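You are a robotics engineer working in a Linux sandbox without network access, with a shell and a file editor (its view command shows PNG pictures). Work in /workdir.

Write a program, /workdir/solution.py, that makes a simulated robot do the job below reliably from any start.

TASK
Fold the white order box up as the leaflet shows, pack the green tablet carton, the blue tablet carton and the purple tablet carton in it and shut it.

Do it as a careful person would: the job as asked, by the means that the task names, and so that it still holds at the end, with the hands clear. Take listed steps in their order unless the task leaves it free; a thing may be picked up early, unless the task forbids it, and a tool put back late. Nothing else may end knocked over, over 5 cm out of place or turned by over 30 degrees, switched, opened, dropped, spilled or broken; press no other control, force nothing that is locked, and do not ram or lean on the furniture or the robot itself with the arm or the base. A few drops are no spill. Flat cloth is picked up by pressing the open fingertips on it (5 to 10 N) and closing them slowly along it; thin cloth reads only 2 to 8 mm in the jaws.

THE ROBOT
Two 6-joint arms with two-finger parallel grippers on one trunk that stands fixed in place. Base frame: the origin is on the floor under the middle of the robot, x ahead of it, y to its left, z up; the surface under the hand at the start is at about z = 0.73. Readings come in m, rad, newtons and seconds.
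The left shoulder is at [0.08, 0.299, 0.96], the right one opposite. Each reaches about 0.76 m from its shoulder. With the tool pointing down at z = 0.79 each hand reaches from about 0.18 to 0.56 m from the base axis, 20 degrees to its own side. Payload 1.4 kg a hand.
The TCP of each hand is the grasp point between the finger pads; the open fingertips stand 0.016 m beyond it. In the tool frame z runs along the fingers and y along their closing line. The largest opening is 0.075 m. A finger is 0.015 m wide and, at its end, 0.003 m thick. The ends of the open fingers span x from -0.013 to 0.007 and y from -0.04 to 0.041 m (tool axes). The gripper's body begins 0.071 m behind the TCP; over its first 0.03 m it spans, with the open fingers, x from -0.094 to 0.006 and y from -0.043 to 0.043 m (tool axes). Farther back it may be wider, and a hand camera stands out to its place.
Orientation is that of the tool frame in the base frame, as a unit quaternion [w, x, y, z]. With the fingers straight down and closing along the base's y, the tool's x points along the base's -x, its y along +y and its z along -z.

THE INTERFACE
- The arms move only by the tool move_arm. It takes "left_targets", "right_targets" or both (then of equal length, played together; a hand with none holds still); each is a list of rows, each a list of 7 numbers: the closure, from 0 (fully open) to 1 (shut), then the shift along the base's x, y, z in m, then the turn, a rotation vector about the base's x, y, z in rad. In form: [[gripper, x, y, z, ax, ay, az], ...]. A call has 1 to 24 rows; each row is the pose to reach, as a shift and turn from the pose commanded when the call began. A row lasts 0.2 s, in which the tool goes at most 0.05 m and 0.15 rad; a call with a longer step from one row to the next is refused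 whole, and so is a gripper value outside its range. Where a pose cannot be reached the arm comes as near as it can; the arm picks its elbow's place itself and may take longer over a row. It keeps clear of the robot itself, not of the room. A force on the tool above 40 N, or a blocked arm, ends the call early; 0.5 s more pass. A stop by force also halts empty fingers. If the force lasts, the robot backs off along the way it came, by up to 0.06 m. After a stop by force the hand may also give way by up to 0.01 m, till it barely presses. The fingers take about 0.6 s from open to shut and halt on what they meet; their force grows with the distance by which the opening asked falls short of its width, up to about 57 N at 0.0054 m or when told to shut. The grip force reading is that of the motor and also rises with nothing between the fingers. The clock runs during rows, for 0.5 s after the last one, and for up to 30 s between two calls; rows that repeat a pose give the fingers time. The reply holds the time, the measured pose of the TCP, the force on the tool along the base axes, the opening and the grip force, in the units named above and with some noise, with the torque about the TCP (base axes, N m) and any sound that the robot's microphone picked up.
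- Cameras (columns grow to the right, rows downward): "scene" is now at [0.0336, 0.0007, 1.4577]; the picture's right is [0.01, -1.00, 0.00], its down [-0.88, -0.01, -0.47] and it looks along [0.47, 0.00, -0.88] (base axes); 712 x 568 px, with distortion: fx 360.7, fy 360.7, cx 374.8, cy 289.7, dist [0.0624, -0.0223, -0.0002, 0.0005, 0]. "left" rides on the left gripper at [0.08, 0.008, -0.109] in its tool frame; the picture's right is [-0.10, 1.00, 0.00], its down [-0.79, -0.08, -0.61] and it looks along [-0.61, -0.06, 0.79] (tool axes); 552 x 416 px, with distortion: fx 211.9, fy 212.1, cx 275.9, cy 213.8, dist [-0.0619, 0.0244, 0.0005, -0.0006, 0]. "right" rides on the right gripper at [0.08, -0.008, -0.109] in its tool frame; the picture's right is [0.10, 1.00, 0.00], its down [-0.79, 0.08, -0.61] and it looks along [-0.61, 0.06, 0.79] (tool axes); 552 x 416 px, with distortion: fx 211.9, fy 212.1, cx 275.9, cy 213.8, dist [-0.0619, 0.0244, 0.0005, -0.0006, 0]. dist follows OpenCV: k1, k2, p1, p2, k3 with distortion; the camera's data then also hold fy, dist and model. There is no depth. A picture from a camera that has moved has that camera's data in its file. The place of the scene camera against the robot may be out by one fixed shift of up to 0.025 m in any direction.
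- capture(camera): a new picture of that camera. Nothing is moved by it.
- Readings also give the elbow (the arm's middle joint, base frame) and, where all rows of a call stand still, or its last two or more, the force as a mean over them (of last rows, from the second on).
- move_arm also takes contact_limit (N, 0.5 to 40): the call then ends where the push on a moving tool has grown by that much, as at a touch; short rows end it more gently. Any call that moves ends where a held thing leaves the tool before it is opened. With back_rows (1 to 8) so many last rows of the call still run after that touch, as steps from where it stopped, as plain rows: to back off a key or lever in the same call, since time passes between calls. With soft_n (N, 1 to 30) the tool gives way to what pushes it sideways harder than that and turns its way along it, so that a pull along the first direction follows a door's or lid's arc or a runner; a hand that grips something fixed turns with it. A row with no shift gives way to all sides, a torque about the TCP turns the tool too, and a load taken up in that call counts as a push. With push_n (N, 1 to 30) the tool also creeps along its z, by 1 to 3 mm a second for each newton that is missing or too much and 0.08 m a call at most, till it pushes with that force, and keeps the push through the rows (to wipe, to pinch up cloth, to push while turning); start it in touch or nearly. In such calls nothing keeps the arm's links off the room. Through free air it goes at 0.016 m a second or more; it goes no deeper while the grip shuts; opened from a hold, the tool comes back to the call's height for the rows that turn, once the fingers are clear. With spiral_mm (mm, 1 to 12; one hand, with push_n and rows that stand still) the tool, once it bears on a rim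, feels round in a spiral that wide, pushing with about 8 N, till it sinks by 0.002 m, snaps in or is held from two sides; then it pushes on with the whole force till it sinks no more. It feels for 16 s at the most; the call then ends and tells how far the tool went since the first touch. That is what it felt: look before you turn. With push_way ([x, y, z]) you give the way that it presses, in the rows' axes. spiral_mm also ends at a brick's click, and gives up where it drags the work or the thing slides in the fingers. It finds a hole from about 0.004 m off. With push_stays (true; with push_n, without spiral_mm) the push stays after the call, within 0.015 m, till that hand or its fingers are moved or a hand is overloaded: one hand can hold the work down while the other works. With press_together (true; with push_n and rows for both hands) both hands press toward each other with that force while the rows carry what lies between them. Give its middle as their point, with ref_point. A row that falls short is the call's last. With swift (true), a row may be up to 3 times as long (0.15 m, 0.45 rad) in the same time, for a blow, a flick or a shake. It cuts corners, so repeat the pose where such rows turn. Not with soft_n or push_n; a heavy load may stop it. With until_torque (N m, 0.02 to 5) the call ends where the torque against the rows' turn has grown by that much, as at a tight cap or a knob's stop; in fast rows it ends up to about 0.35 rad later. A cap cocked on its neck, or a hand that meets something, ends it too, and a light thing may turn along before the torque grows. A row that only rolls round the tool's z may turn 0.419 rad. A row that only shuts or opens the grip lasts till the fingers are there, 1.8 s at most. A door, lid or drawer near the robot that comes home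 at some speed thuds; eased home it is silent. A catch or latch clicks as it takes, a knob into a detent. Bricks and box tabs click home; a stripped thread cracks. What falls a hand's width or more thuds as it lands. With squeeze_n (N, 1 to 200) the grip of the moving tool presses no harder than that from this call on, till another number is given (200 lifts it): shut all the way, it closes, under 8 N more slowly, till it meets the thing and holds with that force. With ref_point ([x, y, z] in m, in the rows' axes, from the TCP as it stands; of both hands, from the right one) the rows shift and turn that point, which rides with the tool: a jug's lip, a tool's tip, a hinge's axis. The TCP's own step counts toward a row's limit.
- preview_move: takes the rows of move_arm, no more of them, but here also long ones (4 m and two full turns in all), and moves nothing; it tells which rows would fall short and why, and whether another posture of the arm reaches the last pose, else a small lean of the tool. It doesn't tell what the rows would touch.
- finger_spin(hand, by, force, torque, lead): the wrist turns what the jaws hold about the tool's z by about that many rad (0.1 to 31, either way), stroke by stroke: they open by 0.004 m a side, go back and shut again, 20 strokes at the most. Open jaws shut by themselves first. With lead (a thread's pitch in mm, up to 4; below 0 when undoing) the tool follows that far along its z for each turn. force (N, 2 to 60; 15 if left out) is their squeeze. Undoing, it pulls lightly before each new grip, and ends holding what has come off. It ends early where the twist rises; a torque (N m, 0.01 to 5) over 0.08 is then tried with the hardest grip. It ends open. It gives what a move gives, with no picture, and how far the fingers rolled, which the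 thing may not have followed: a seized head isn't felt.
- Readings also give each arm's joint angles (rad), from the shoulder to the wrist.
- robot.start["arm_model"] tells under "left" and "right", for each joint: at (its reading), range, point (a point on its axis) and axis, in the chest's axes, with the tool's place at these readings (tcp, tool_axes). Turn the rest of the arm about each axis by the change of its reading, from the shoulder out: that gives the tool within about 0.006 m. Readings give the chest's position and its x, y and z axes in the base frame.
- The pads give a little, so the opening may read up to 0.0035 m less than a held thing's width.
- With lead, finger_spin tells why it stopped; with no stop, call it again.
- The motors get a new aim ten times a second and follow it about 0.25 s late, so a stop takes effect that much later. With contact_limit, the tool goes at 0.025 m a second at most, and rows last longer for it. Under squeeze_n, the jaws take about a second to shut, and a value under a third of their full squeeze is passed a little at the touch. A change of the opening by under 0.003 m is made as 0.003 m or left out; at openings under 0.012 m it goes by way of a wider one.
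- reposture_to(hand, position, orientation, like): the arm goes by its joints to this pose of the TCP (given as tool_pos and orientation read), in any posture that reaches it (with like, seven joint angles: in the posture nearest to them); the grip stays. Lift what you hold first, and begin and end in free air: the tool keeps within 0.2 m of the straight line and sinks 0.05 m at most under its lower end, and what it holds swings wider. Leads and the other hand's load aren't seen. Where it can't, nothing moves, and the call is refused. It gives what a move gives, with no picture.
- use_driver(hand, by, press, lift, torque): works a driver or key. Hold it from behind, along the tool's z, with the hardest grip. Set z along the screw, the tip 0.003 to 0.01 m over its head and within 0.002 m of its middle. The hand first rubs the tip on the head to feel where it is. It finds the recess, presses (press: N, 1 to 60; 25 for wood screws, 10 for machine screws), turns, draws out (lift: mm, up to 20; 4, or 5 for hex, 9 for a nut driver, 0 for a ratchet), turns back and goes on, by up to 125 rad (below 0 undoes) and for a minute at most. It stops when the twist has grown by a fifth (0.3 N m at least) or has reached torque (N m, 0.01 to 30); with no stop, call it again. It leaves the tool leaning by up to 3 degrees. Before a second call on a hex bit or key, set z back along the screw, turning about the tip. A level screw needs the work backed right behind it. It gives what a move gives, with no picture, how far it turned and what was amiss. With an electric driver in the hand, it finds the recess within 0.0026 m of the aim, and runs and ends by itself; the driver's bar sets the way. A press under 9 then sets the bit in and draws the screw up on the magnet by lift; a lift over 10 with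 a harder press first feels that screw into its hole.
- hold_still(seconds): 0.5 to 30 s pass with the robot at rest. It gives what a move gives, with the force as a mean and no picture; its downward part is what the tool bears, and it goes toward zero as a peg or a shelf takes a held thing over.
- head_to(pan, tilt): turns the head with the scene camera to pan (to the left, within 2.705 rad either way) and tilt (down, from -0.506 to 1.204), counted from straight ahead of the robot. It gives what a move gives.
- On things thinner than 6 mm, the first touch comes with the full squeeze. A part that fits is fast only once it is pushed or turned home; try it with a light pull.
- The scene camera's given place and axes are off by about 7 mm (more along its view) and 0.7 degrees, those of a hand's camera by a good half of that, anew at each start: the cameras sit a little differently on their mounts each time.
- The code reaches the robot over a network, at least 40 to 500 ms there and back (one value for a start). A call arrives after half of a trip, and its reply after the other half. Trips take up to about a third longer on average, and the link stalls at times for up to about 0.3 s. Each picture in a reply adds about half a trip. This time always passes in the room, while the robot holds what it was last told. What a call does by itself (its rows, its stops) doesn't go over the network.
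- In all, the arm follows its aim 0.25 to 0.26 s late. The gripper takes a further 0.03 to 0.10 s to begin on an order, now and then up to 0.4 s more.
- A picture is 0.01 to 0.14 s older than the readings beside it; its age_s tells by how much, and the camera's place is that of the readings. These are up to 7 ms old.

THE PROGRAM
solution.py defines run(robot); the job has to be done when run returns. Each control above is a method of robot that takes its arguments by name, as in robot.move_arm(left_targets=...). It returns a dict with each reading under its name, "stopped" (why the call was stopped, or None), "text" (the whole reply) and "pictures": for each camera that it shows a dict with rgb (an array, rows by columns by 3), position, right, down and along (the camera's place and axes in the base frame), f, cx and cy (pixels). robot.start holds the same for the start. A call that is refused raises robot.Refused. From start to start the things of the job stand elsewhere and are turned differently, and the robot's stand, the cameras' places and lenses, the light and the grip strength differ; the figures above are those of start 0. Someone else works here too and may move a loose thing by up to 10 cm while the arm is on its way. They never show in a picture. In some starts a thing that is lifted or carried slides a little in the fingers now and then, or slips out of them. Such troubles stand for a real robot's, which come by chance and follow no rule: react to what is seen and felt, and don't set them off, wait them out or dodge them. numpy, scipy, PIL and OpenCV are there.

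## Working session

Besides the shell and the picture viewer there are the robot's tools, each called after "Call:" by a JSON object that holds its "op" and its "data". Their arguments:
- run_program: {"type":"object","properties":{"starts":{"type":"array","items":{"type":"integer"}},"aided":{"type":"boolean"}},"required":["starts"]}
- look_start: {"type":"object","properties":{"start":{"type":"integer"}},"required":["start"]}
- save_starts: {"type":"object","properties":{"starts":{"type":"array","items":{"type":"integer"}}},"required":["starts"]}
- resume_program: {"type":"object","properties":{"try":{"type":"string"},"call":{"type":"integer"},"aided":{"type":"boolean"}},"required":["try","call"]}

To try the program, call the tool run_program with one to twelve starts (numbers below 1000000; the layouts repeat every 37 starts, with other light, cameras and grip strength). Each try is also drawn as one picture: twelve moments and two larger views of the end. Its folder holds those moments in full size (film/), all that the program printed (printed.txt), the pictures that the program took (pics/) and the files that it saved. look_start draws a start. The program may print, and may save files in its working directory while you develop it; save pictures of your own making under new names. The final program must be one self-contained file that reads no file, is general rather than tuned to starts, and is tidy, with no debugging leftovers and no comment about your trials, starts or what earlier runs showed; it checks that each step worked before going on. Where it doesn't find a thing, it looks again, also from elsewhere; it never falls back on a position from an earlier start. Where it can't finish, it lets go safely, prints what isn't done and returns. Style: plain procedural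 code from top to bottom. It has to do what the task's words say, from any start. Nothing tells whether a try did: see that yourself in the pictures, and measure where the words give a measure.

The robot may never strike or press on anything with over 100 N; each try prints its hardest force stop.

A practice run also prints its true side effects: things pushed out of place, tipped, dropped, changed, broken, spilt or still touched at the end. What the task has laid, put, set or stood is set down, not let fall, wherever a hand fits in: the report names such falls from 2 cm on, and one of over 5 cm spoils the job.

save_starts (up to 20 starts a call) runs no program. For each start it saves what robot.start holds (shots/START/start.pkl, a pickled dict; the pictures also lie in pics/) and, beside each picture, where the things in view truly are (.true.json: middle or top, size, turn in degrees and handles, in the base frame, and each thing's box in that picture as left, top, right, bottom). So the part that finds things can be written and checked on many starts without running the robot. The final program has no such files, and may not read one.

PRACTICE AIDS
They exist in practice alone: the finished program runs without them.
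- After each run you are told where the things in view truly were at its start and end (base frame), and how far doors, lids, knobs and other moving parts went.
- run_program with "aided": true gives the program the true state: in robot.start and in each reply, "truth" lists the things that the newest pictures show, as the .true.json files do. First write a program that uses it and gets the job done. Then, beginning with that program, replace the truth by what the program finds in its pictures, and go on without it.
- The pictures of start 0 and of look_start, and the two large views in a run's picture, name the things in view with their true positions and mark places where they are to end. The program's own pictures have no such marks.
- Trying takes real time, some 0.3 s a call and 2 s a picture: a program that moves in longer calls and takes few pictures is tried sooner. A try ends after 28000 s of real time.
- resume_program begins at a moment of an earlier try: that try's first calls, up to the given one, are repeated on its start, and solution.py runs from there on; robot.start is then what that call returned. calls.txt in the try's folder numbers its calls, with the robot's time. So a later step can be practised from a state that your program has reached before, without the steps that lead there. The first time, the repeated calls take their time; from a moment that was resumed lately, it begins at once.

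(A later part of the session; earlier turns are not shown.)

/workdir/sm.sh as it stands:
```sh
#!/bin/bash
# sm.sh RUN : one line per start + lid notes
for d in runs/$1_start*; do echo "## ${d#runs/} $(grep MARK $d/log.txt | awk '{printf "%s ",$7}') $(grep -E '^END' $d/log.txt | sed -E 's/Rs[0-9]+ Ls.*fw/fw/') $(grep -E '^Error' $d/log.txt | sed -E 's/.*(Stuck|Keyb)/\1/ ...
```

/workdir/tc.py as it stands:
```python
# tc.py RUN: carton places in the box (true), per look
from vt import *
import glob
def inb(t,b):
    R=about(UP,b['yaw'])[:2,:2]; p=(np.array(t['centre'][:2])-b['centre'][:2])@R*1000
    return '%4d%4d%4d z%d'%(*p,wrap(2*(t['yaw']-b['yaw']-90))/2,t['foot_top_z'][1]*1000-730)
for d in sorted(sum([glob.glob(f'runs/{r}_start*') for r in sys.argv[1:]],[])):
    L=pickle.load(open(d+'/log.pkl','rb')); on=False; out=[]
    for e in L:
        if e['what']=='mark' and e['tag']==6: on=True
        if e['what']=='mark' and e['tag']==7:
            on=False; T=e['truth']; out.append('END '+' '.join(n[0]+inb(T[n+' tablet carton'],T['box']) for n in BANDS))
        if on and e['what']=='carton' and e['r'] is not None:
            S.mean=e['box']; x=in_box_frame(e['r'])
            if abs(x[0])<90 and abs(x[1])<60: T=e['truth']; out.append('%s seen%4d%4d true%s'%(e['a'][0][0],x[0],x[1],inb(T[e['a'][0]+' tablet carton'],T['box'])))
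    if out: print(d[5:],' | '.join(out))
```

Call:
{"op": "run_program", "data": {"starts": [20,21,14,16,18,19,22,24,3,11,23,2], "aided": true}}

```text
start 20: the program ran to its end; ended at 1469 s after 825 calls; force stops 0; side effects: none; picture: runs/074_start20/film.png
truly, at the start (base frame, m): white order box middle [0.464, 0.116, 0.731], turned -59.0 degrees; green tablet carton middle [0.42, 0.323, 0.738], turned -42.0 degrees; white order box inside top [0.466, 0.117, 0.733], turned -59.0 degrees; blue tablet carton middle [0.719, 0.342, 0.738], turned 117.0 degrees; purple tablet carton middle [0.468, -0.102, 0.738], turned 124.0 degrees; white order box left side middle [0.409, 0.208, 0.731], turned to 0.0 degrees (shut 90.0, open 0.0); white order box inner wall middle [0.358, 0.052, 0.731], turned to -0.0 degrees (shut 90.0, open 0.0); white order box left front ear middle [0.341, 0.167, 0.731], turned to -0.0 degrees (shut 90.0, open 0.0); white order box wall top middle [0.378, 0.064, 0.731], turned to -0.0 degrees (shut 90.0, open 0.0); white order box left back ear middle [0.474, 0.247, 0.731], turned to 0.0 degrees (shut 90.0, open 0.0); white order box front wall middle [0.398, 0.076, 0.731], turned to -0.0 degrees (shut 90.0, open 0.0); white order box right front ear middle [0.452, -0.016, 0.731], turned to -0.0 degrees (shut 90.0, open 0.0); white order box left lid wing middle [0.544, 0.278, 0.731], turned to 0.0 degrees (shut 90.0, open 0.0); white order box back wall middle [0.53, 0.156, 0.731], turned to -0.0 degrees (shut 90.0, open 0.0); white order box right side middle [0.52, 0.025, 0.731], turned to 0.0 degrees (shut 90.0, open 0.0); white order box lid middle [0.592, 0.194, 0.731], turned to -0.0 degrees (shut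 90.0, open 0.0)
truly, at the end (base frame, m): white order box middle [0.423, 0.103, 0.731], turned 11.0 degrees; green tablet carton middle [0.42, 0.113, 0.741], turned 100.0 degrees; white order box inside top [0.422, 0.104, 0.733], turned 11.0 degrees; blue tablet carton middle [0.462, 0.113, 0.741], turned -80.0 degrees; purple tablet carton middle [0.371, 0.096, 0.741], turned 102.0 degrees; grooved post middle [0.543, -0.436, 0.794], turned -90.0 degrees
truly, parts that move: white order box left side turns from 90 (shut) to 0 (open) degrees: 0 at the start, 0 to 145.9 on the way, 89.8 at the end; white order box inner wall turns from 90 (shut) to 0 (open) degrees: -0 at the start, -2.8 to 109.5 on the way, 86.7 at the end; white order box left front ear turns from 90 (shut) to 0 (open) degrees: -0 at the start, -27.7 to 168.1 on the way, 89.5 at the end; white order box wall top turns from 90 (shut) to 0 (open) degrees: -0 at the start, -0 to 98.2 on the way, 93 at the end; white order box left back ear turns from 90 (shut) to 0 (open) degrees: 0 at the start, -27.7 to 172 on the way, 89.3 at the end; white order box front wall turns from 90 (shut) to 0 (open) degrees: -0 at the start, -0.2 to 90.8 on the way, 89.3 at the end; white order box right front ear turns from 90 (shut) to 0 (open) degrees: -0 at the start, -20 to 172 on the way, 89.5 at the end; white order box left lid wing turns from 90 (shut) to 0 (open) degrees: 0 at the start, 0 to 168.8 on the way, 90.1 at the end

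start 21: the program ran to its end; ended at 1206 s after 723 calls; force stops 0; side effects: none; picture: runs/074_start21/film.png
truly, at the start (base frame, m): white order box middle [0.461, -0.092, 0.731], turned -115.0 degrees; green tablet carton middle [0.355, 0.124, 0.738], turned 163.0 degrees; white order box inside top [0.462, -0.093, 0.733], turned -115.0 degrees; blue tablet carton middle [0.621, 0.14, 0.738], turned 153.0 degrees; purple tablet carton middle [0.482, -0.347, 0.738], turned 0.0 degrees; white order box right side middle [0.416, -0.19, 0.731], turned to 0.0 degrees (shut 90.0, open 0.0); white order box right front ear middle [0.345, -0.157, 0.731], turned to -0.0 degrees (shut 90.0, open 0.0); white order box right back ear middle [0.486, -0.221, 0.731], turned to 0.0 degrees (shut 90.0, open 0.0); white order box left front ear middle [0.434, 0.038, 0.731], turned to -0.0 degrees (shut 90.0, open 0.0); white order box front wall middle [0.391, -0.06, 0.731], turned to -0.0 degrees (shut 90.0, open 0.0); white order box wall top middle [0.369, -0.05, 0.731], turned to -0.0 degrees (shut 90.0, open 0.0); white order box back wall middle [0.531, -0.124, 0.731], turned to -0.0 degrees (shut 90.0, open 0.0); white order box inner wall middle [0.348, -0.04, 0.731], turned to 0.0 degrees (shut 90.0, open 0.0); white order box right lid wing middle [0.559, -0.243, 0.731], turned to 0.0 degrees (shut 90.0, open 0.0); white order box left side middle [0.506, 0.005, 0.731], turned to 0.0 degrees (shut 90.0, open 0.0); grooved post middle [0.443, -0.474, 0.794], turned -90.0 degrees
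truly, at the end (base frame, m): white order box middle [0.395, 0.099, 0.731], turned 7.0 degrees; green tablet carton middle [0.389, 0.103, 0.741], turned 97.0 degrees; white order box inside top [0.395, 0.101, 0.733], turned 7.0 degrees; blue tablet carton middle [0.346, 0.091, 0.741], turned -83.0 degrees; purple tablet carton middle [0.442, 0.106, 0.741], turned 98.0 degrees; grooved post middle [0.443, -0.53, 0.794], turned -90.0 degrees; grooved post middle [0.443, -0.474, 0.794], turned -90.0 degrees; grooved post middle [0.443, -0.586, 0.794], turned -90.0 degrees; peg board middle [0.443, -0.53, 0.744], turned -90.0 degrees
truly, parts that move: white order box right side turns from 90 (shut) to 0 (open) degrees: 0 at the start, 0 to 146.5 on the way, 89.9 at the end; white order box right front ear turns from 90 (shut) to 0 (open) degrees: -0 at the start, -27.9 to 172 on the way, 89.5 at the end; white order box right back ear turns from 90 (shut) to 0 (open) degrees: 0 at the start, -27.9 to 172 on the way, 87.8 at the end; white order box left front ear turns from 90 (shut) to 0 (open) degrees: -0 at the start, -25.4 to 172 on the way, 89.5 at the end; white order box front wall turns from 90 (shut) to 0 (open) degrees: -0 at the start, -0.2 to 90.8 on the way, 89.4 at the end; white order box wall top turns from 90 (shut) to 0 (open) degrees: -0 at the start, -0 to 98.4 on the way, 92.8 at the end; white order box back wall turns from 90 (shut) to 0 (open) degrees: -0 at the start, -0.8 to 90.7 on the way, 87.2 at the end; white order box inner wall turns from 90 (shut) to 0 (open) degrees: 0 at the start, -2.4 to 111 on the way, 87.8 at the end

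start 14: the program ran to its end; ended at 1491 s after 880 calls; force stops 0; side effects: none; picture: runs/074_start14/film.png
truly, at the start (base frame, m): white order box middle [0.49, 0.014, 0.731], turned -69.0 degrees; green tablet carton middle [0.393, 0.187, 0.738], turned -170.0 degrees; white order box inside top [0.491, 0.015, 0.733], turned -69.0 degrees; blue tablet carton middle [0.58, 0.232, 0.738], turned 163.0 degrees; purple tablet carton middle [0.48, -0.253, 0.738], turned 84.0 degrees; white order box left front ear middle [0.377, 0.085, 0.731], turned to -0.0 degrees (shut 90.0, open 0.0); white order box left side middle [0.451, 0.114, 0.731], turned to 0.0 degrees (shut 90.0, open 0.0); white order box inner wall middle [0.374, -0.031, 0.731], turned to 0.0 degrees (shut 90.0, open 0.0); white order box left back ear middle [0.522, 0.142, 0.731], turned to 0.0 degrees (shut 90.0, open 0.0); white order box wall top middle [0.395, -0.022, 0.731], turned to -0.0 degrees (shut 90.0, open 0.0); white order box front wall middle [0.418, -0.014, 0.731], turned to -0.0 degrees (shut 90.0, open 0.0); white order box right front ear middle [0.455, -0.114, 0.731], turned to -0.0 degrees (shut 90.0, open 0.0); white order box left lid wing middle [0.596, 0.16, 0.731], turned to 0.0 degrees (shut 90.0, open 0.0); white order box back wall middle [0.562, 0.043, 0.731], turned to -0.0 degrees (shut 90.0, open 0.0); white order box right side middle [0.529, -0.085, 0.731], turned to 0.0 degrees (shut 90.0, open 0.0); white order box lid middle [0.629, 0.069, 0.731], turned to -0.0 degrees (shut 90.0, open 0.0)
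truly, at the end (base frame, m): white order box middle [0.374, 0.074, 0.731], turned 3.0 degrees; green tablet carton middle [0.392, 0.084, 0.754], turned 89.0 degrees; white order box inside top [0.373, 0.076, 0.733], turned 3.0 degrees; blue tablet carton middle [0.325, 0.064, 0.741], turned 91.0 degrees; purple tablet carton middle [0.426, 0.074, 0.741], turned 89.0 degrees; grooved post middle [0.493, -0.536, 0.794], turned -90.0 degrees; grooved post middle [0.493, -0.48, 0.794], turned -90.0 degrees; grooved post middle [0.493, -0.424, 0.794], turned -90.0 degrees
truly, parts that move: white order box left front ear turns from 90 (shut) to 0 (open) degrees: -0 at the start, -27.9 to 172 on the way, 89.5 at the end; white order box left side turns from 90 (shut) to 0 (open) degrees: 0 at the start, 0 to 145.9 on the way, 91.2 at the end; white order box inner wall turns from 90 (shut) to 0 (open) degrees: 0 at the start, -1.4 to 111.7 on the way, 85.3 at the end; white order box left back ear turns from 90 (shut) to 0 (open) degrees: 0 at the start, -27.9 to 172 on the way, 90.1 at the end; white order box wall top turns from 90 (shut) to 0 (open) degrees: -0 at the start, -0.2 to 100.3 on the way, 93.7 at the end; white order box front wall turns from 90 (shut) to 0 (open) degrees: -0 at the start, -0.3 to 90.6 on the way, 89.3 at the end; white order box right front ear turns from 90 (shut) to 0 (open) degrees: -0 at the start, -22.3 to 172 on the way, 89.5 at the end; white order box left lid wing turns from 90 (shut) to 0 (open) degrees: 0 at the start, 0 to 171.1 on the way, 90.2 at the end

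start 16: the program ran to its end; ended at 1215 s after 748 calls; force stops 0; side effects: none; picture: runs/074_start16/film.png
truly, at the start (base frame, m): white order box middle [0.458, -0.092, 0.731], turned -69.0 degrees; green tablet carton middle [0.464, 0.131, 0.738], turned -17.0 degrees; white order box inside top [0.459, -0.092, 0.733], turned -69.0 degrees; blue tablet carton middle [0.624, 0.129, 0.738], turned 54.0 degrees; purple tablet carton middle [0.531, -0.352, 0.738], turned 161.0 degrees; white order box left front ear middle [0.346, -0.02, 0.731], turned to -0.0 degrees (shut 90.0, open 0.0); white order box left side middle [0.42, 0.008, 0.731], turned to 0.0 degrees (shut 90.0, open 0.0); white order box inner wall middle [0.341, -0.136, 0.731], turned to 0.0 degrees (shut 90.0, open 0.0); white order box right front ear middle [0.422, -0.22, 0.731], turned to -0.0 degrees (shut 90.0, open 0.0); white order box wall top middle [0.363, -0.128, 0.731], turned to -0.0 degrees (shut 90.0, open 0.0); white order box front wall middle [0.385, -0.12, 0.731], turned to -0.0 degrees (shut 90.0, open 0.0); white order box left back ear middle [0.492, 0.035, 0.731], turned to 0.0 degrees (shut 90.0, open 0.0); white order box right side middle [0.496, -0.192, 0.731], turned to 0.0 degrees (shut 90.0, open 0.0); white order box left lid wing middle [0.565, 0.052, 0.731], turned to 0.0 degrees (shut 90.0, open 0.0); white order box right back ear middle [0.567, -0.165, 0.731], turned to 0.0 degrees (shut 90.0, open 0.0); white order box back wall middle [0.53, -0.065, 0.731], turned to -0.0 degrees (shut 90.0, open 0.0)
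truly, at the end (base frame, m): white order box middle [0.395, -0.076, 0.731], turned 175.0 degrees; green tablet carton middle [0.395, -0.082, 0.741], turned -93.0 degrees; white order box inside top [0.395, -0.078, 0.733], turned 175.0 degrees; blue tablet carton middle [0.446, -0.086, 0.741], turned -95.0 degrees; purple tablet carton middle [0.345, -0.076, 0.741], turned 84.0 degrees; grooved post middle [0.493, -0.524, 0.794], turned -90.0 degrees; grooved post middle [0.493, -0.58, 0.794], turned -90.0 degrees; grooved post middle [0.493, -0.636, 0.794], turned -90.0 degrees; peg board middle [0.493, -0.58, 0.744], turned -90.0 degrees
truly, parts that move: white order box left front ear turns from 90 (shut) to 0 (open) degrees: -0 at the start, -27.6 to 172 on the way, 89.5 at the end; white order box left side turns from 90 (shut) to 0 (open) degrees: 0 at the start, -0.1 to 145.8 on the way, 89.9 at the end; white order box inner wall turns from 90 (shut) to 0 (open) degrees: 0 at the start, -2.3 to 110.4 on the way, 91.5 at the end; white order box right front ear turns from 90 (shut) to 0 (open) degrees: -0 at the start, -19.5 to 160 on the way, 89.5 at the end; white order box wall top turns from 90 (shut) to 0 (open) degrees: -0 at the start, -0 to 98.3 on the way, 88.9 at the end; white order box front wall turns from 90 (shut) to 0 (open) degrees: -0 at the start, -0.3 to 90.7 on the way, 89.3 at the end; white order box left back ear turns from 90 (shut) to 0 (open) degrees: 0 at the start, -27.6 to 172 on the way, 90 at the end; white order box right side turns from 90 (shut) to 0 (open) degrees: 0 at the start, 0 to 142.8 on the way, 89.8 at the end

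start 18: the program ran to its end; ended at 1162 s after 731 calls; force stops 0; side effects: none; picture: runs/074_start18/film.png
truly, at the start (base frame, m): white order box middle [0.412, -0.106, 0.731], turned -68.0 degrees; green tablet carton middle [0.33, 0.171, 0.738], turned 90.0 degrees; white order box inside top [0.414, -0.105, 0.733], turned -68.0 degrees; blue tablet carton middle [0.63, 0.114, 0.738], turned 70.0 degrees; purple tablet carton middle [0.575, -0.28, 0.738], turned -159.0 degrees; white order box left back ear middle [0.442, 0.022, 0.731], turned to 0.0 degrees (shut 90.0, open 0.0); white order box left side middle [0.371, -0.007, 0.731], turned to 0.0 degrees (shut 90.0, open 0.0); white order box inner wall middle [0.297, -0.153, 0.731], turned to 0.0 degrees (shut 90.0, open 0.0); white order box wall top middle [0.318, -0.144, 0.731], turned to -0.0 degrees (shut 90.0, open 0.0); white order box front wall middle [0.34, -0.135, 0.731], turned to -0.0 degrees (shut 90.0, open 0.0); white order box left lid wing middle [0.516, 0.041, 0.731], turned to 0.0 degrees (shut 90.0, open 0.0); white order box left front ear middle [0.298, -0.037, 0.731], turned to -0.0 degrees (shut 90.0, open 0.0); white order box right front ear middle [0.379, -0.235, 0.731], turned to -0.0 degrees (shut 90.0, open 0.0); white order box right side middle [0.453, -0.205, 0.731], turned to 0.0 degrees (shut 90.0, open 0.0); white order box back wall middle [0.483, -0.077, 0.731], turned to -0.0 degrees (shut 90.0, open 0.0); white order box lid middle [0.55, -0.05, 0.731], turned to -0.0 degrees (shut 90.0, open 0.0)
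truly, at the end (base frame, m): white order box middle [0.403, 0.083, 0.731], turned 9.0 degrees; green tablet carton middle [0.398, 0.082, 0.741], turned 100.0 degrees; white order box inside top [0.402, 0.085, 0.733], turned 9.0 degrees; blue tablet carton middle [0.35, 0.078, 0.741], turned 99.0 degrees; purple tablet carton middle [0.451, 0.095, 0.741], turned -81.0 degrees; grooved post middle [0.443, -0.474, 0.794], turned -90.0 degrees; grooved post middle [0.443, -0.53, 0.794], turned -90.0 degrees; grooved post middle [0.443, -0.586, 0.794], turned -90.0 degrees; peg board middle [0.443, -0.53, 0.744], turned -90.0 degrees
truly, parts that move: white order box left back ear turns from 90 (shut) to 0 (open) degrees: 0 at the start, -27.9 to 172 on the way, 90.1 at the end; white order box left side turns from 90 (shut) to 0 (open) degrees: 0 at the start, -0.1 to 146.4 on the way, 89.8 at the end; white order box inner wall turns from 90 (shut) to 0 (open) degrees: 0 at the start, -1.7 to 109.3 on the way, 94.9 at the end; white order box wall top turns from 90 (shut) to 0 (open) degrees: -0 at the start, -0 to 94.8 on the way, 84.3 at the end; white order box front wall turns from 90 (shut) to 0 (open) degrees: -0 at the start, -0.3 to 89.9 on the way, 89.3 at the end; white order box left lid wing turns from 90 (shut) to 0 (open) degrees: 0 at the start, 0 to 166.2 on the way, 89.4 at the end; white order box left front ear turns from 90 (shut) to 0 (open) degrees: -0 at the start, -27.9 to 172 on the way, 89.5 at the end; white order box right front ear turns from 90 (shut) to 0 (open) degrees: -0 at the start, -17.7 to 172 on the way, 89.8 at the end

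start 19: the program ran to its end; ended at 1282 s after 788 calls; force stops 0; side effects: none; picture: runs/074_start19/film.png
truly, at the start (base frame, m): white order box middle [0.448, -0.062, 0.731], turned 109.0 degrees; green tablet carton middle [0.465, 0.147, 0.738], turned -99.0 degrees; white order box inside top [0.447, -0.062, 0.733], turned 109.0 degrees; blue tablet carton middle [0.281, 0.147, 0.738], turned -48.0 degrees; purple tablet carton middle [0.275, -0.292, 0.738], turned 58.0 degrees; white order box right back ear middle [0.341, 0.014, 0.731], turned to 0.0 degrees (shut 90.0, open 0.0); white order box right side middle [0.413, 0.04, 0.731], turned to 0.0 degrees (shut 90.0, open 0.0); white order box right lid wing middle [0.273, -0.02, 0.731], turned to 0.0 degrees (shut 90.0, open 0.0); white order box lid middle [0.307, -0.11, 0.731], turned to -0.0 degrees (shut 90.0, open 0.0); white order box lid flap middle [0.243, -0.132, 0.731], turned to 0.0 degrees (shut 90.0, open 0.0); white order box right front ear middle [0.488, 0.065, 0.731], turned to -0.0 degrees (shut 90.0, open 0.0); white order box back wall middle [0.375, -0.087, 0.731], turned to -0.0 degrees (shut 90.0, open 0.0); white order box left lid wing middle [0.336, -0.203, 0.731], turned to 0.0 degrees (shut 90.0, open 0.0); white order box left back ear middle [0.411, -0.188, 0.731], turned to 0.0 degrees (shut 90.0, open 0.0); white order box left side middle [0.483, -0.163, 0.731], turned to 0.0 degrees (shut 90.0, open 0.0); white order box front wall middle [0.521, -0.036, 0.731], turned to -0.0 degrees (shut 90.0, open 0.0)
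truly, at the end (base frame, m): white order box middle [0.365, 0.027, 0.731], turned 6.0 degrees; green tablet carton middle [0.368, 0.031, 0.741], turned 96.0 degrees; white order box inside top [0.365, 0.029, 0.733], turned 6.0 degrees; blue tablet carton middle [0.417, 0.035, 0.741], turned -84.0 degrees; purple tablet carton middle [0.32, 0.024, 0.741], turned 95.0 degrees; grooved post middle [0.343, -0.536, 0.794], turned -90.0 degrees; grooved post middle [0.343, -0.48, 0.794], turned -90.0 degrees; grooved post middle [0.343, -0.424, 0.794], turned -90.0 degrees; peg board middle [0.343, -0.48, 0.744], turned -90.0 degrees; battery middle [0.453, -0.535, 0.755], turned -90.0 degrees; battery middle [0.453, -0.473, 0.755], turned -90.0 degrees
truly, parts that move: white order box right back ear turns from 90 (shut) to 0 (open) degrees: 0 at the start, -27.9 to 159.8 on the way, 81.7 at the end; white order box right side turns from 90 (shut) to 0 (open) degrees: 0 at the start, 0 to 146.2 on the way, 89.7 at the end; white order box right lid wing turns from 90 (shut) to 0 (open) degrees: 0 at the start, 0 to 164.4 on the way, 90.8 at the end; white order box lid turns from 90 (shut) to 0 (open) degrees: -0 at the start, -2.3 to 94.4 on the way, 94.4 at the end; white order box lid flap turns from 90 (shut) to 0 (open) degrees: 0 at the start, 0 to 115.1 on the way, 83.6 at the end; white order box right front ear turns from 90 (shut) to 0 (open) degrees: -0 at the start, -27.9 to 172 on the way, 89.5 at the end; white order box back wall turns from 90 (shut) to 0 (open) degrees: -0 at the start, -0.5 to 90.7 on the way, 87 at the end; white order box left lid wing turns from 90 (shut) to 0 (open) degrees: 0 at the start, 0 to 170.3 on the way, 89.4 at the end

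start 22: the program ran to its end; ended at 1216 s after 719 calls; force stops 0; side effects: none; picture: runs/074_start22/film.png
truly, at the start (base frame, m): white order box middle [0.382, -0.039, 0.731], turned -112.0 degrees; green tablet carton middle [0.273, 0.157, 0.738], turned 73.0 degrees; white order box inside top [0.383, -0.039, 0.733], turned -112.0 degrees; blue tablet carton middle [0.565, 0.172, 0.738], turned 173.0 degrees; purple tablet carton middle [0.349, -0.284, 0.738], turned -91.0 degrees; white order box right side middle [0.342, -0.138, 0.731], turned to 0.0 degrees (shut 90.0, open 0.0); white order box right front ear middle [0.269, -0.109, 0.731], turned to -0.0 degrees (shut 90.0, open 0.0); white order box right back ear middle [0.414, -0.166, 0.731], turned to 0.0 degrees (shut 90.0, open 0.0); white order box left front ear middle [0.348, 0.09, 0.731], turned to -0.0 degrees (shut 90.0, open 0.0); white order box front wall middle [0.31, -0.01, 0.731], turned to -0.0 degrees (shut 90.0, open 0.0); white order box wall top middle [0.288, -0.002, 0.731], turned to -0.0 degrees (shut 90.0, open 0.0); white order box inner wall middle [0.266, 0.007, 0.731], turned to 0.0 degrees (shut 90.0, open 0.0); white order box back wall middle [0.454, -0.067, 0.731], turned to -0.0 degrees (shut 90.0, open 0.0); white order box left side middle [0.421, 0.061, 0.731], turned to 0.0 degrees (shut 90.0, open 0.0); white order box right lid wing middle [0.487, -0.184, 0.731], turned to 0.0 degrees (shut 90.0, open 0.0); white order box lid middle [0.521, -0.094, 0.731], turned to -0.0 degrees (shut 90.0, open 0.0)
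truly, at the end (base frame, m): white order box middle [0.371, -0.028, 0.731], turned 176.0 degrees; green tablet carton middle [0.376, -0.035, 0.741], turned 86.0 degrees; white order box inside top [0.37, -0.03, 0.733], turned 176.0 degrees; blue tablet carton middle [0.417, -0.033, 0.741], turned 86.0 degrees; purple tablet carton middle [0.321, -0.027, 0.741], turned -94.0 degrees; grooved post middle [0.393, -0.53, 0.794], turned -90.0 degrees; grooved post middle [0.393, -0.474, 0.794], turned -90.0 degrees; grooved post middle [0.393, -0.586, 0.794], turned -90.0 degrees; peg board middle [0.393, -0.53, 0.744], turned -90.0 degrees; battery middle [0.503, -0.523, 0.755], turned -90.0 degrees
truly, parts that move: white order box right side turns from 90 (shut) to 0 (open) degrees: 0 at the start, 0 to 144.9 on the way, 90.3 at the end; white order box right front ear turns from 90 (shut) to 0 (open) degrees: -0 at the start, -25.2 to 170.1 on the way, 89.5 at the end; white order box right back ear turns from 90 (shut) to 0 (open) degrees: 0 at the start, -25.2 to 172 on the way, 90.1 at the end; white order box left front ear turns from 90 (shut) to 0 (open) degrees: -0 at the start, -25.6 to 172 on the way, 89.5 at the end; white order box front wall turns from 90 (shut) to 0 (open) degrees: -0 at the start, -0.2 to 90.6 on the way, 89.3 at the end; white order box wall top turns from 90 (shut) to 0 (open) degrees: -0 at the start, -0 to 100.1 on the way, 92.9 at the end; white order box inner wall turns from 90 (shut) to 0 (open) degrees: 0 at the start, -3.5 to 110.2 on the way, 86.4 at the end; white order box back wall turns from 90 (shut) to 0 (open) degrees: -0 at the start, -1.1 to 90.7 on the way, 87.1 at the end

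start 24: the program ran to its end; ended at 1224 s after 710 calls; force stops 0; side effects: none; picture: runs/074_start24/film.png
truly, at the start (base frame, m): white order box middle [0.463, 0.181, 0.731], turned -114.0 degrees; green tablet carton middle [0.32, 0.338, 0.738], turned 13.0 degrees; white order box inside top [0.465, 0.181, 0.733], turned -114.0 degrees; blue tablet carton middle [0.564, 0.359, 0.738], turned -140.0 degrees; purple tablet carton middle [0.401, -0.086, 0.738], turned 168.0 degrees; white order box right front ear middle [0.348, 0.115, 0.731], turned to -0.0 degrees (shut 90.0, open 0.0); white order box inner wall middle [0.349, 0.231, 0.731], turned to 0.0 degrees (shut 90.0, open 0.0); white order box wall top middle [0.37, 0.222, 0.731], turned to -0.0 degrees (shut 90.0, open 0.0); white order box right side middle [0.42, 0.083, 0.731], turned to 0.0 degrees (shut 90.0, open 0.0); white order box left front ear middle [0.434, 0.311, 0.731], turned to -0.0 degrees (shut 90.0, open 0.0); white order box front wall middle [0.392, 0.212, 0.731], turned to -0.0 degrees (shut 90.0, open 0.0); white order box right back ear middle [0.491, 0.053, 0.731], turned to 0.0 degrees (shut 90.0, open 0.0); white order box left side middle [0.506, 0.28, 0.731], turned to 0.0 degrees (shut 90.0, open 0.0); white order box right lid wing middle [0.563, 0.032, 0.731], turned to 0.0 degrees (shut 90.0, open 0.0); white order box back wall middle [0.534, 0.15, 0.731], turned to -0.0 degrees (shut 90.0, open 0.0); white order box left back ear middle [0.576, 0.249, 0.731], turned to 0.0 degrees (shut 90.0, open 0.0)
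truly, at the end (base frame, m): white order box middle [0.374, 0.091, 0.731], turned 7.0 degrees; green tablet carton middle [0.371, 0.093, 0.741], turned -84.0 degrees; white order box inside top [0.374, 0.092, 0.733], turned 7.0 degrees; blue tablet carton middle [0.325, 0.086, 0.741], turned -81.0 degrees; purple tablet carton middle [0.424, 0.098, 0.741], turned -83.0 degrees; grooved post middle [0.443, -0.436, 0.794], turned -90.0 degrees; grooved post middle [0.443, -0.38, 0.794], turned -90.0 degrees; grooved post middle [0.443, -0.324, 0.794], turned -90.0 degrees; peg board middle [0.443, -0.38, 0.744], turned -90.0 degrees
truly, parts that move: white order box right front ear turns from 90 (shut) to 0 (open) degrees: -0 at the start, -28.3 to 172 on the way, 89.5 at the end; white order box inner wall turns from 90 (shut) to 0 (open) degrees: 0 at the start, -3 to 110.6 on the way, 96.8 at the end; white order box wall top turns from 90 (shut) to 0 (open) degrees: -0 at the start, -0 to 98.9 on the way, 83.8 at the end; white order box right side turns from 90 (shut) to 0 (open) degrees: 0 at the start, 0 to 146.6 on the way, 89.6 at the end; white order box left front ear turns from 90 (shut) to 0 (open) degrees: -0 at the start, -26.4 to 171.7 on the way, 89.5 at the end; white order box front wall turns from 90 (shut) to 0 (open) degrees: -0 at the start, -0.3 to 90.7 on the way, 89.4 at the end; white order box right back ear turns from 90 (shut) to 0 (open) degrees: 0 at the start, -28.2 to 172 on the way, 90.6 at the end; white order box left side turns from 90 (shut) to 0 (open) degrees: 0 at the start, 0 to 145.4 on the way, 89.6 at the end

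start 3: the program ran to its end; ended at 1475 s after 750 calls; force stops 0; side effects: none; picture: runs/074_start3/film.png
truly, at the start (base frame, m): white order box middle [0.362, 0.041, 0.731], turned -92.0 degrees; green tablet carton middle [0.297, 0.239, 0.738], turned -75.0 degrees; white order box inside top [0.364, 0.041, 0.733], turned -92.0 degrees; blue tablet carton middle [0.568, 0.216, 0.738], turned -68.0 degrees; purple tablet carton middle [0.476, -0.179, 0.738], turned -165.0 degrees; white order box left side middle [0.366, 0.148, 0.731], turned to 0.0 degrees (shut 90.0, open 0.0); white order box left front ear middle [0.287, 0.151, 0.731], turned to -0.0 degrees (shut 90.0, open 0.0); white order box left back ear middle [0.443, 0.145, 0.731], turned to 0.0 degrees (shut 90.0, open 0.0); white order box right front ear middle [0.28, -0.063, 0.731], turned to -0.0 degrees (shut 90.0, open 0.0); white order box right side middle [0.359, -0.066, 0.731], turned to 0.0 degrees (shut 90.0, open 0.0); white order box wall top middle [0.261, 0.045, 0.731], turned to -0.0 degrees (shut 90.0, open 0.0); white order box front wall middle [0.285, 0.044, 0.731], turned to -0.0 degrees (shut 90.0, open 0.0); white order box inner wall middle [0.238, 0.045, 0.731], turned to -0.0 degrees (shut 90.0, open 0.0); white order box left lid wing middle [0.517, 0.132, 0.731], turned to 0.0 degrees (shut 90.0, open 0.0); white order box right back ear middle [0.435, -0.068, 0.731], turned to 0.0 degrees (shut 90.0, open 0.0); white order box back wall middle [0.44, 0.038, 0.731], turned to -0.0 degrees (shut 90.0, open 0.0)
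truly, at the end (base frame, m): white order box middle [0.387, 0.094, 0.731], turned 9.0 degrees; green tablet carton middle [0.386, 0.098, 0.741], turned -80.0 degrees; white order box inside top [0.387, 0.096, 0.733], turned 9.0 degrees; blue tablet carton middle [0.336, 0.088, 0.741], turned 99.0 degrees; purple tablet carton middle [0.435, 0.106, 0.741], turned -80.0 degrees; grooved post middle [0.443, -0.536, 0.794], turned -90.0 degrees; grooved post middle [0.443, -0.48, 0.794], turned -90.0 degrees; grooved post middle [0.443, -0.424, 0.794], turned -90.0 degrees; peg board middle [0.443, -0.48, 0.744], turned -90.0 degrees
truly, parts that move: white order box left side turns from 90 (shut) to 0 (open) degrees: 0 at the start, 0 to 146.4 on the way, 89.6 at the end; white order box left front ear turns from 90 (shut) to 0 (open) degrees: -0 at the start, -27.9 to 172 on the way, 89.5 at the end; white order box left back ear turns from 90 (shut) to 0 (open) degrees: 0 at the start, -27.9 to 172 on the way, 89.8 at the end; white order box right front ear turns from 90 (shut) to 0 (open) degrees: -0 at the start, -21.9 to 172 on the way, 89.5 at the end; white order box right side turns from 90 (shut) to 0 (open) degrees: 0 at the start, 0 to 143.7 on the way, 89.6 at the end; white order box wall top turns from 90 (shut) to 0 (open) degrees: -0 at the start, -0 to 102.9 on the way, 83 at the end; white order box front wall turns from 90 (shut) to 0 (open) degrees: -0 at the start, -0.3 to 90.6 on the way, 89.4 at the end; white order box inner wall turns from 90 (shut) to 0 (open) degrees: -0 at the start, -0.6 to 110.3 on the way, 97.3 at the end

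start 11: the program ran to its end; ended at 1219 s after 757 calls; force stops 0; side effects: none; picture: runs/074_start11/film.png
truly, at the start (base frame, m): white order box middle [0.558, 0.17, 0.731], turned 148.0 degrees; green tablet carton middle [0.385, 0.27, 0.738], turned -175.0 degrees; white order box inside top [0.558, 0.169, 0.733], turned 148.0 degrees; blue tablet carton middle [0.329, 0.001, 0.738], turned -98.0 degrees; purple tablet carton middle [0.377, -0.199, 0.738], turned -51.0 degrees; white order box lid flap middle [0.442, -0.013, 0.731], turned to 0.0 degrees (shut 90.0, open 0.0); white order box right lid wing middle [0.395, 0.094, 0.731], turned to 0.0 degrees (shut 90.0, open 0.0); white order box right back ear middle [0.427, 0.163, 0.731], turned to 0.0 degrees (shut 90.0, open 0.0); white order box lid middle [0.478, 0.044, 0.731], turned to -0.0 degrees (shut 90.0, open 0.0); white order box right side middle [0.468, 0.228, 0.731], turned to 0.0 degrees (shut 90.0, open 0.0); white order box back wall middle [0.517, 0.105, 0.731], turned to -0.0 degrees (shut 90.0, open 0.0); white order box right front ear middle [0.511, 0.294, 0.731], turned to -0.0 degrees (shut 90.0, open 0.0); white order box left lid wing middle [0.559, -0.01, 0.731], turned to 0.0 degrees (shut 90.0, open 0.0); grooved post middle [0.443, -0.374, 0.794], turned -90.0 degrees; white order box front wall middle [0.6, 0.235, 0.731], turned to -0.0 degrees (shut 90.0, open 0.0); white order box left back ear middle [0.608, 0.048, 0.731], turned to 0.0 degrees (shut 90.0, open 0.0)
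truly, at the end (base frame, m): white order box middle [0.372, 0.056, 0.731], turned 3.0 degrees; green tablet carton middle [0.371, 0.056, 0.741], turned -88.0 degrees; white order box inside top [0.372, 0.058, 0.733], turned 3.0 degrees; blue tablet carton middle [0.323, 0.059, 0.741], turned -87.0 degrees; purple tablet carton middle [0.421, 0.063, 0.741], turned 93.0 degrees; grooved post middle [0.443, -0.486, 0.794], turned -90.0 degrees; grooved post middle [0.443, -0.43, 0.794], turned -90.0 degrees; grooved post middle [0.443, -0.374, 0.794], turned -90.0 degrees; peg board middle [0.443, -0.43, 0.744], turned -90.0 degrees
truly, parts that move: white order box lid flap turns from 90 (shut) to 0 (open) degrees: 0 at the start, 0 to 122.4 on the way, 85.2 at the end; white order box right lid wing turns from 90 (shut) to 0 (open) degrees: 0 at the start, 0 to 164.2 on the way, 90.9 at the end; white order box right back ear turns from 90 (shut) to 0 (open) degrees: 0 at the start, -29.5 to 171.9 on the way, 94.8 at the end; white order box lid turns from 90 (shut) to 0 (open) degrees: -0 at the start, -3.1 to 93.3 on the way, 93.3 at the end; white order box right side turns from 90 (shut) to 0 (open) degrees: 0 at the start, 0 to 146.8 on the way, 89.8 at the end; white order box back wall turns from 90 (shut) to 0 (open) degrees: -0 at the start, -1.3 to 90.8 on the way, 86.9 at the end; white order box right front ear turns from 90 (shut) to 0 (open) degrees: -0 at the start, -29.5 to 172 on the way, 89.5 at the end; white order box left lid wing turns from 90 (shut) to 0 (open) degrees: 0 at the start, 0 to 170.6 on the way, 89 at the end

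start 23: the program ran to its end; ended at 1245 s after 746 calls; force stops 0; side effects: none; picture: runs/074_start23/film.png
truly, at the start (base frame, m): white order box middle [0.432, -0.127, 0.731], turned 145.0 degrees; green tablet carton middle [0.383, 0.116, 0.738], turned 140.0 degrees; white order box inside top [0.431, -0.129, 0.733], turned 145.0 degrees; blue tablet carton middle [0.665, -0.071, 0.738], turned 174.0 degrees; purple tablet carton middle [0.489, -0.418, 0.738], turned -158.0 degrees; white order box lid middle [0.346, -0.249, 0.731], turned to -0.0 degrees (shut 90.0, open 0.0); white order box right side middle [0.344, -0.066, 0.731], turned to 0.0 degrees (shut 90.0, open 0.0); white order box lid flap middle [0.307, -0.305, 0.731], turned to 0.0 degrees (shut 90.0, open 0.0); white order box right front ear middle [0.39, -0.001, 0.731], turned to -0.0 degrees (shut 90.0, open 0.0); white order box right lid wing middle [0.265, -0.196, 0.731], turned to 0.0 degrees (shut 90.0, open 0.0); white order box back wall middle [0.387, -0.19, 0.731], turned to -0.0 degrees (shut 90.0, open 0.0); white order box right back ear middle [0.3, -0.128, 0.731], turned to 0.0 degrees (shut 90.0, open 0.0); white order box left lid wing middle [0.423, -0.307, 0.731], turned to 0.0 degrees (shut 90.0, open 0.0); white order box left back ear middle [0.475, -0.251, 0.731], turned to 0.0 degrees (shut 90.0, open 0.0); white order box front wall middle [0.476, -0.064, 0.731], turned to -0.0 degrees (shut 90.0, open 0.0); white order box wall top middle [0.49, -0.045, 0.731], turned to -0.0 degrees (shut 90.0, open 0.0)
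truly, at the end (base frame, m): white order box middle [0.394, -0.066, 0.731], turned 179.0 degrees; green tablet carton middle [0.385, -0.068, 0.741], turned 86.0 degrees; white order box inside top [0.394, -0.068, 0.733], turned 179.0 degrees; blue tablet carton middle [0.343, -0.069, 0.741], turned -91.0 degrees; purple tablet carton middle [0.442, -0.077, 0.741], turned 87.0 degrees; grooved post middle [0.443, -0.524, 0.794], turned -90.0 degrees; grooved post middle [0.443, -0.58, 0.794], turned -90.0 degrees; grooved post middle [0.443, -0.636, 0.794], turned -90.0 degrees; peg board middle [0.443, -0.58, 0.744], turned -90.0 degrees
truly, parts that move: white order box lid turns from 90 (shut) to 0 (open) degrees: -0 at the start, -5.3 to 95.5 on the way, 94.5 at the end; white order box right side turns from 90 (shut) to 0 (open) degrees: 0 at the start, 0 to 148.1 on the way, 89.8 at the end; white order box lid flap turns from 90 (shut) to 0 (open) degrees: 0 at the start, 0 to 110.6 on the way, 83.7 at the end; white order box right front ear turns from 90 (shut) to 0 (open) degrees: -0 at the start, -35.2 to 172 on the way, 89.5 at the end; white order box right lid wing turns from 90 (shut) to 0 (open) degrees: 0 at the start, 0 to 172 on the way, 89.8 at the end; white order box back wall turns from 90 (shut) to 0 (open) degrees: -0 at the start, -0.5 to 90.7 on the way, 87 at the end; white order box right back ear turns from 90 (shut) to 0 (open) degrees: 0 at the start, -35.1 to 172 on the way, 90.2 at the end; white order box left lid wing turns from 90 (shut) to 0 (open) degrees: 0 at the start, 0 to 172 on the way, 97.1 at the end

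start 2: the program ran to its end; ended at 1283 s after 770 calls; force stops 0; side effects: none; picture: runs/074_start2/film.png
truly, at the start (base frame, m): white order box middle [0.411, 0.079, 0.731], turned -93.0 degrees; green tablet carton middle [0.405, 0.28, 0.738], turned -38.0 degrees; white order box inside top [0.413, 0.079, 0.733], turned -93.0 degrees; blue tablet carton middle [0.623, 0.24, 0.738], turned 139.0 degrees; purple tablet carton middle [0.365, -0.146, 0.738], turned 128.0 degrees; white order box left front ear middle [0.339, 0.19, 0.731], turned to -0.0 degrees (shut 90.0, open 0.0); white order box left side middle [0.418, 0.186, 0.731], turned to 0.0 degrees (shut 90.0, open 0.0); white order box right front ear middle [0.326, -0.023, 0.731], turned to -0.0 degrees (shut 90.0, open 0.0); white order box front wall middle [0.334, 0.083, 0.731], turned to -0.0 degrees (shut 90.0, open 0.0); white order box wall top middle [0.31, 0.085, 0.731], turned to -0.0 degrees (shut 90.0, open 0.0); white order box inner wall middle [0.287, 0.086, 0.731], turned to -0.0 degrees (shut 90.0, open 0.0); white order box left back ear middle [0.494, 0.181, 0.731], turned to 0.0 degrees (shut 90.0, open 0.0); white order box right side middle [0.405, -0.028, 0.731], turned to 0.0 degrees (shut 90.0, open 0.0); white order box back wall middle [0.489, 0.074, 0.731], turned to -0.0 degrees (shut 90.0, open 0.0); white order box right back ear middle [0.482, -0.032, 0.731], turned to 0.0 degrees (shut 90.0, open 0.0); white order box left lid wing middle [0.568, 0.167, 0.731], turned to 0.0 degrees (shut 90.0, open 0.0)
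truly, at the end (base frame, m): white order box middle [0.363, 0.087, 0.731], turned 3.0 degrees; green tablet carton middle [0.362, 0.092, 0.741], turned 94.0 degrees; white order box inside top [0.363, 0.089, 0.733], turned 3.0 degrees; blue tablet carton middle [0.406, 0.091, 0.741], turned -85.0 degrees; purple tablet carton middle [0.315, 0.088, 0.741], turned 94.0 degrees; grooved post middle [0.493, -0.486, 0.794], turned -90.0 degrees; grooved post middle [0.493, -0.43, 0.794], turned -90.0 degrees; grooved post middle [0.493, -0.374, 0.794], turned -90.0 degrees
truly, parts that move: white order box left front ear turns from 90 (shut) to 0 (open) degrees: -0 at the start, -31.4 to 172 on the way, 89.5 at the end; white order box left side turns from 90 (shut) to 0 (open) degrees: 0 at the start, 0 to 147.2 on the way, 89.8 at the end; white order box right front ear turns from 90 (shut) to 0 (open) degrees: -0 at the start, -23.3 to 172 on the way, 89.5 at the end; white order box front wall turns from 90 (shut) to 0 (open) degrees: -0 at the start, -0.2 to 90.7 on the way, 89.3 at the end; white order box wall top turns from 90 (shut) to 0 (open) degrees: -0 at the start, -0 to 98.5 on the way, 89.7 at the end; white order box inner wall turns from 90 (shut) to 0 (open) degrees: -0 at the start, -4.1 to 111.6 on the way, 90.9 at the end; white order box left back ear turns from 90 (shut) to 0 (open) degrees: 0 at the start, -31.3 to 172 on the way, 89.3 at the end; white order box right side turns from 90 (shut) to 0 (open) degrees: 0 at the start, 0 to 144.3 on the way, 90.3 at the end
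```

```bash
cd /workdir; ./sm.sh 074 14; python3 tc.py $(ls -d runs/074_start* | sed 's/runs.//') 2>&1 | cut -c1-200
```

```text
## 074_start11 47 141 347 529 605 703 920 1105 1219  END 1218.8 fw89 wt86 iw94 bw87 lid93 Rw91 Lw89 fl85 
Rw94 Lw97 fl66|over 91/31/66 [8 -5 0]|stop 1 42|steered 1 [-41 47] 85/82/111 [7 -6 0.]|down 42|pressed 91/93/86 [7 -7 0]|bands 0|
## 074_start14 49 159 332 515 610 717 958 1167 1491  END 1490.9 fw89 wt94 iw85 bw86 lid86 Rw93 Lw90 fl90 
Rw97 Lw98 fl58|over 58/66/58 [-1 -10 2]|stop 5 30|steered 13 [-26 46] 39/78/58 [1 -55 0.]|steered 8 [-31 47] 40/78/59 [1 -61 0.]|steered 6 [-34 46] 40/77/60 [1 -62 0.]|down 35|pressed 17/90/64 [2 -70 5]|bands 245|stop -1 42|hinge 87/63/59 [-2 -4 0]|steered 2 [-43 48] 86/85/94 [-2 -3 0.]|down 46|pressed 88/90/89 [-2 -3 0]|bands 0|
## 074_start16 47 184 346 513 590 702 906 1079 1215  END 1215.1 fw89 wt89 iw92 bw87 lid96 Rw90 Lw100 fl82 
Rw96 Lw101 fl56|over 91/30/56 [-8 -4 0]|stop 1 42|steered 2 [-44 49] 86/83/98 [-8 -4 0.]|down 42|pressed 91/93/85 [-8 -4 0]|bands 0|
## 074_start18 45 119 261 430 523 632 802 1014 1161  END 1161.4 fw89 wt84 iw95 bw87 lid96 Rw89 Lw89 fl83 
Rw93 Lw95 fl57|over 91/27/57 [11 -3 0]|stop -1 39|steered 5 [-46 44] 86/86/99 [11 -3 0.]|down 44|pressed 89/95/85 [11 -4 0]|bands 0|
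## 074_start19 44 156 314 491 600 714 918 1140 1282  END 1281.8 fw89 wt86 iw94 bw87 lid94 Rw91 Lw89 fl84 
Rw93 Lw100 fl60|over 91/31/60 [1 -7 0]|stop 2 42|steered 1 [-42 48] 85/81/92 [1 -7 0.]|down 40|pressed 90/93/86 [1 -7 0]|bands 0|
## 074_start2 48 154 332 526 648 774 984 1139 1283  END 1282.9 fw89 wt90 iw91 bw87 lid96 Rw95 Lw90 fl81 
Rw97 Lw97 fl55|over 91/31/58 [-8 2 0]|stop 1 41|steered 2 [-42 48] 86/85/99 [-8 3 0.]|down 43|pressed 91/93/86 [-8 2 0]|bands 0|
## 074_start20 51 170 373 641 752 881 1092 1333 1468  END 1468.3 fw89 wt93 iw87 bw87 lid94 Rw92 Lw90 fl85 
Rw95 Lw97 fl63|over 91/28/63 [1 -4 0]|stop -1 40|steered 2 [-43 49] 86/82/105 [1 -4 0.]|down 42|pressed 91/93/85 [0 -5 0]|bands 0|
## 074_start21 48 98 290 470 555 676 871 1056 1206  END 1206.1 fw89 wt93 iw88 bw87 lid96 Rw95 Lw89 fl81 
Rw98 Lw96 fl59|over 91/29/59 [2 2 0]|stop 0 41|steered 3 [-44 46] 86/85/101 [2 2 0.]|down 42|pressed 87/96/81 [2 2 0]|bands 0|
## 074_start22 47 156 333 516 589 694 879 1075 1216  END 1215.9 fw89 wt93 iw86 bw87 lid95 Rw90 Lw93 fl84 
Rw93 Lw96 fl63|over 91/29/63 [-2 -0 0]|stop 0 41|steered 2 [-44 48] 86/84/102 [-2 -0 0.]|down 43|pressed 91/93/85 [-2 -1 0]|bands 0|
## 074_start23 44 123 303 446 558 651 883 1101 1245  END 1244.9 fw89 wt93 iw87 bw87 lid94 Rw90 Lw97 fl84 
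Rw99 Lw99 fl58|over 91/29/58 [-11 -11 0]|stop 0 42|steered 2 [-41 51] 85/79/108 [-11 -11 0.]|down 41|pressed 91/93/85 [-11 -11 0]|bands 0|
## 074_start24 51 165 332 507 582 706 896 1070 1224  END 1223.9 fw89 wt84 iw97 bw88 lid95 Rw92 Lw90 fl82 
Rw95 Lw95 fl57|over 91/29/57 [3 -3 0]|stop 1 42|steered 3 [-45 47] 86/85/92 [5 -3 0.]|down 42|pressed 90/93/86 [5 -3 0]|bands 0|
## 074_start3 52 174 367 640 729 854 1070 1304 1475  END 1474.7 fw89 wt83 iw97 bw87 lid94 Rw95 Lw90 fl84 
Rw97 Lw93 fl59|over 91/29/59 [7 2 0]|stop 1 41|steered 6 [-44 44] 86/89/90 [6 3 0.]|down 42|pressed 91/92/86 [6 2 0]|bands 0|
```

```bash
cd /workdir && awk '/MARK 6/{on=1} on' runs/074_start14/log.txt | grep -vE '^ +[0-9] \[' | cut -c1-170 | head -70; cat tc.py
```

```text
== MARK 6 call 539 t 958 [ 0.39  0.02 -0.52] Rs89 Ls89 Rfe90 Lfe90 Rbe88 Lbe89 fw89 wt80 iw98 Rw97 Lw98 fl58
      plan green carton 16 [ 0.39 -0.02 14.48] legs 1
      leg right front wall. -1 [ 0.39 -0.02 14.48]
  look 544 r q0.81 [2. 4. 1.] 
      grip 8.7
  look 552 r q0.78 [3. 2. 1.] 
      way ('right', 0, 1) [0.25]
      carton green q0.81 [5. 7. 1. 0.]
      grip 38.6
      carry at 65
  look 567 r q0.61 [5. 2. 1.] 
      lowered 4
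  look 575 r q0.63 [6. 2. 1.] 
      carton green q0.77 [7. 6. 0. 3.]
      draw blue left [  0.48   0.24 164.  ] 0.11 0.34 [ 0.26 -0.22 -0.94]
      carton blue q0.84 [6. 7. 2. 0.]
      carton blue q0.84 [4. 4. 1. 0.]
      way ('left', -49, 1) [0.23]
      carton blue q0.85 [2. 7. 0. 0.]
      grip 38.6
      carry at 65
  look 606 l q0.65 [7. 2. 1.] 
      lowered 3
  look 614 l q0.70 [6. 1. 1.] 
      carton blue q0.73 [ 8. -2.  1.  3.]
      plan purple carton 16 [ 0.41 -0.06 13.89] legs 1
      leg right front wall. -1 [ 0.41 -0.06 13.89]
  look 623 r q0.78 [6. 2. 1.] 
      grip 9.0
  look 632 r q0.84 [5. 2. 1.] 
      way ('right', 49, 1) [0.24]
      carton purple q0.82 [5. 7. 1. 0.]
      grip 38.6
      carry at 66
  look 647 r q0.62 [5. 1. 0.] 
      lowered 8
  look 655 r q0.64 [7. 2. 2.] 
      lowered 3
  look 663 r q0.68 [5. 5. 1.] 
      carton purple q0.77 [3. 7. 0. 3.]
== MARK 7 call 666 t 1167 [ 0.41 -0.06 13.5 ] Rs89 Ls89 Rfe90 Lfe90 Rbe88 Lbe89 fw89 wt80 iw98 Rw97 Lw98 fl58
      plan lid=0 18 [  0.37   0.06 358.5 ] legs 1
      leg right front wall. -1 [ 0.37  0.06 -1.5 ]
  look 669 r q0.84 [5. 4. 1.] 
      grip 8.7
  look 677 r q0.83 [-0.  2.  1.] 
      way ('right', -1) [0.25]
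  look 680 r q0.72 [0. 3. 1.] 
  look 686 l q0.60 [3. 3. 0.] wt83/91 iw99/88
      grip 2.6
  look 695 l q0.62 [ 2. 10. -0.] wt83/93 iw99/86 bw16/15 lid0/11 Lw99/91
  look 698 l q0.52 [ 2.  9. -0.] wt83/93 iw99/86 Lw98/91
      grip 2.6
  look 707 l q0.58 [1. 9. 1.] wt83/93 iw99/86 bw27/26 lid0/14 Lw98/90
      over bw58 lid66 fl58 [ -1. -10.   2.]
      stop 5 30
      steered 13 [-26.  46.] bw39 lid78 fl58 [  1. -55.   0.]
      steered 8 [-31.  47.] bw40 lid78 fl59 [  1. -61.   0.]
      steered 6 [-34.  46.] bw40 lid77 fl60 [  1. -62.   0.]
      down 35
      pressed bw17 lid90 fl64 [  2. -70.   5.]
      bands 245
  look 823 s q0.72 [3. 4. 0.] wt83/94 iw99/85 bw31/32 Lw98/90
      plan lid=52 17 [0.37 0.08 3.21] legs 1
      leg left left side. -1 [0.37 0.08 3.21]
  look 827 l q0.61 [ 5.  4. -0.] wt83/94 iw98/85 Lw98/90
      grip 2.3
  look 836 l q0.53 [3. 3. 2.] wt83/94 iw98/85 Lw97/90
      way ('right', -1) [0.25]
  look 842 r q0.59 [2. 4. 1.] wt83/94 iw98/85 Lw98/90
# tc.py RUN: carton places in the box (true), per look
from vt import *
import glob
def inb(t,b):
    R=about(UP,b['yaw'])[:2,:2]; p=(np.array(t['centre'][:2])-b['centre'][:2])@R*1000
    return '%4d%4d%4d z%d'%(*p,wrap(2*(t['yaw']-b['yaw']-90))/2,t['foot_top_z'][1]*1000-730)
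for d in sorted(sum([glob.glob(f'runs/{r}_start*') for r in sys.argv[1:]],[])):
    L=pickle.load(open(d+'/log.pkl','rb')); on=False; out=[]
    for e in L:
        if e['what']=='mark' and e['tag']==6: on=True
        if e['what']=='mark' and e['tag']==7:
            on=False; T=e['truth']; out.append('END '+' '.join(n[0]+inb(T[n+' tablet carton'],T['box']) for n in BANDS))
        if on and e['what']=='carton' and e['r'] is not None:
            S.mean=e['box']; x=in_box_frame(e['r'])
            if abs(x[0])<90 and abs(x[1])<60: T=e['truth']; out.append('%s seen%4d%4d true%s'%(e['a'][0][0],x[0],x[1],inb(T[e['a'][0]+' tablet carton'],T['box'])))
    if out: print(d[5:],' | '.join(out))
```

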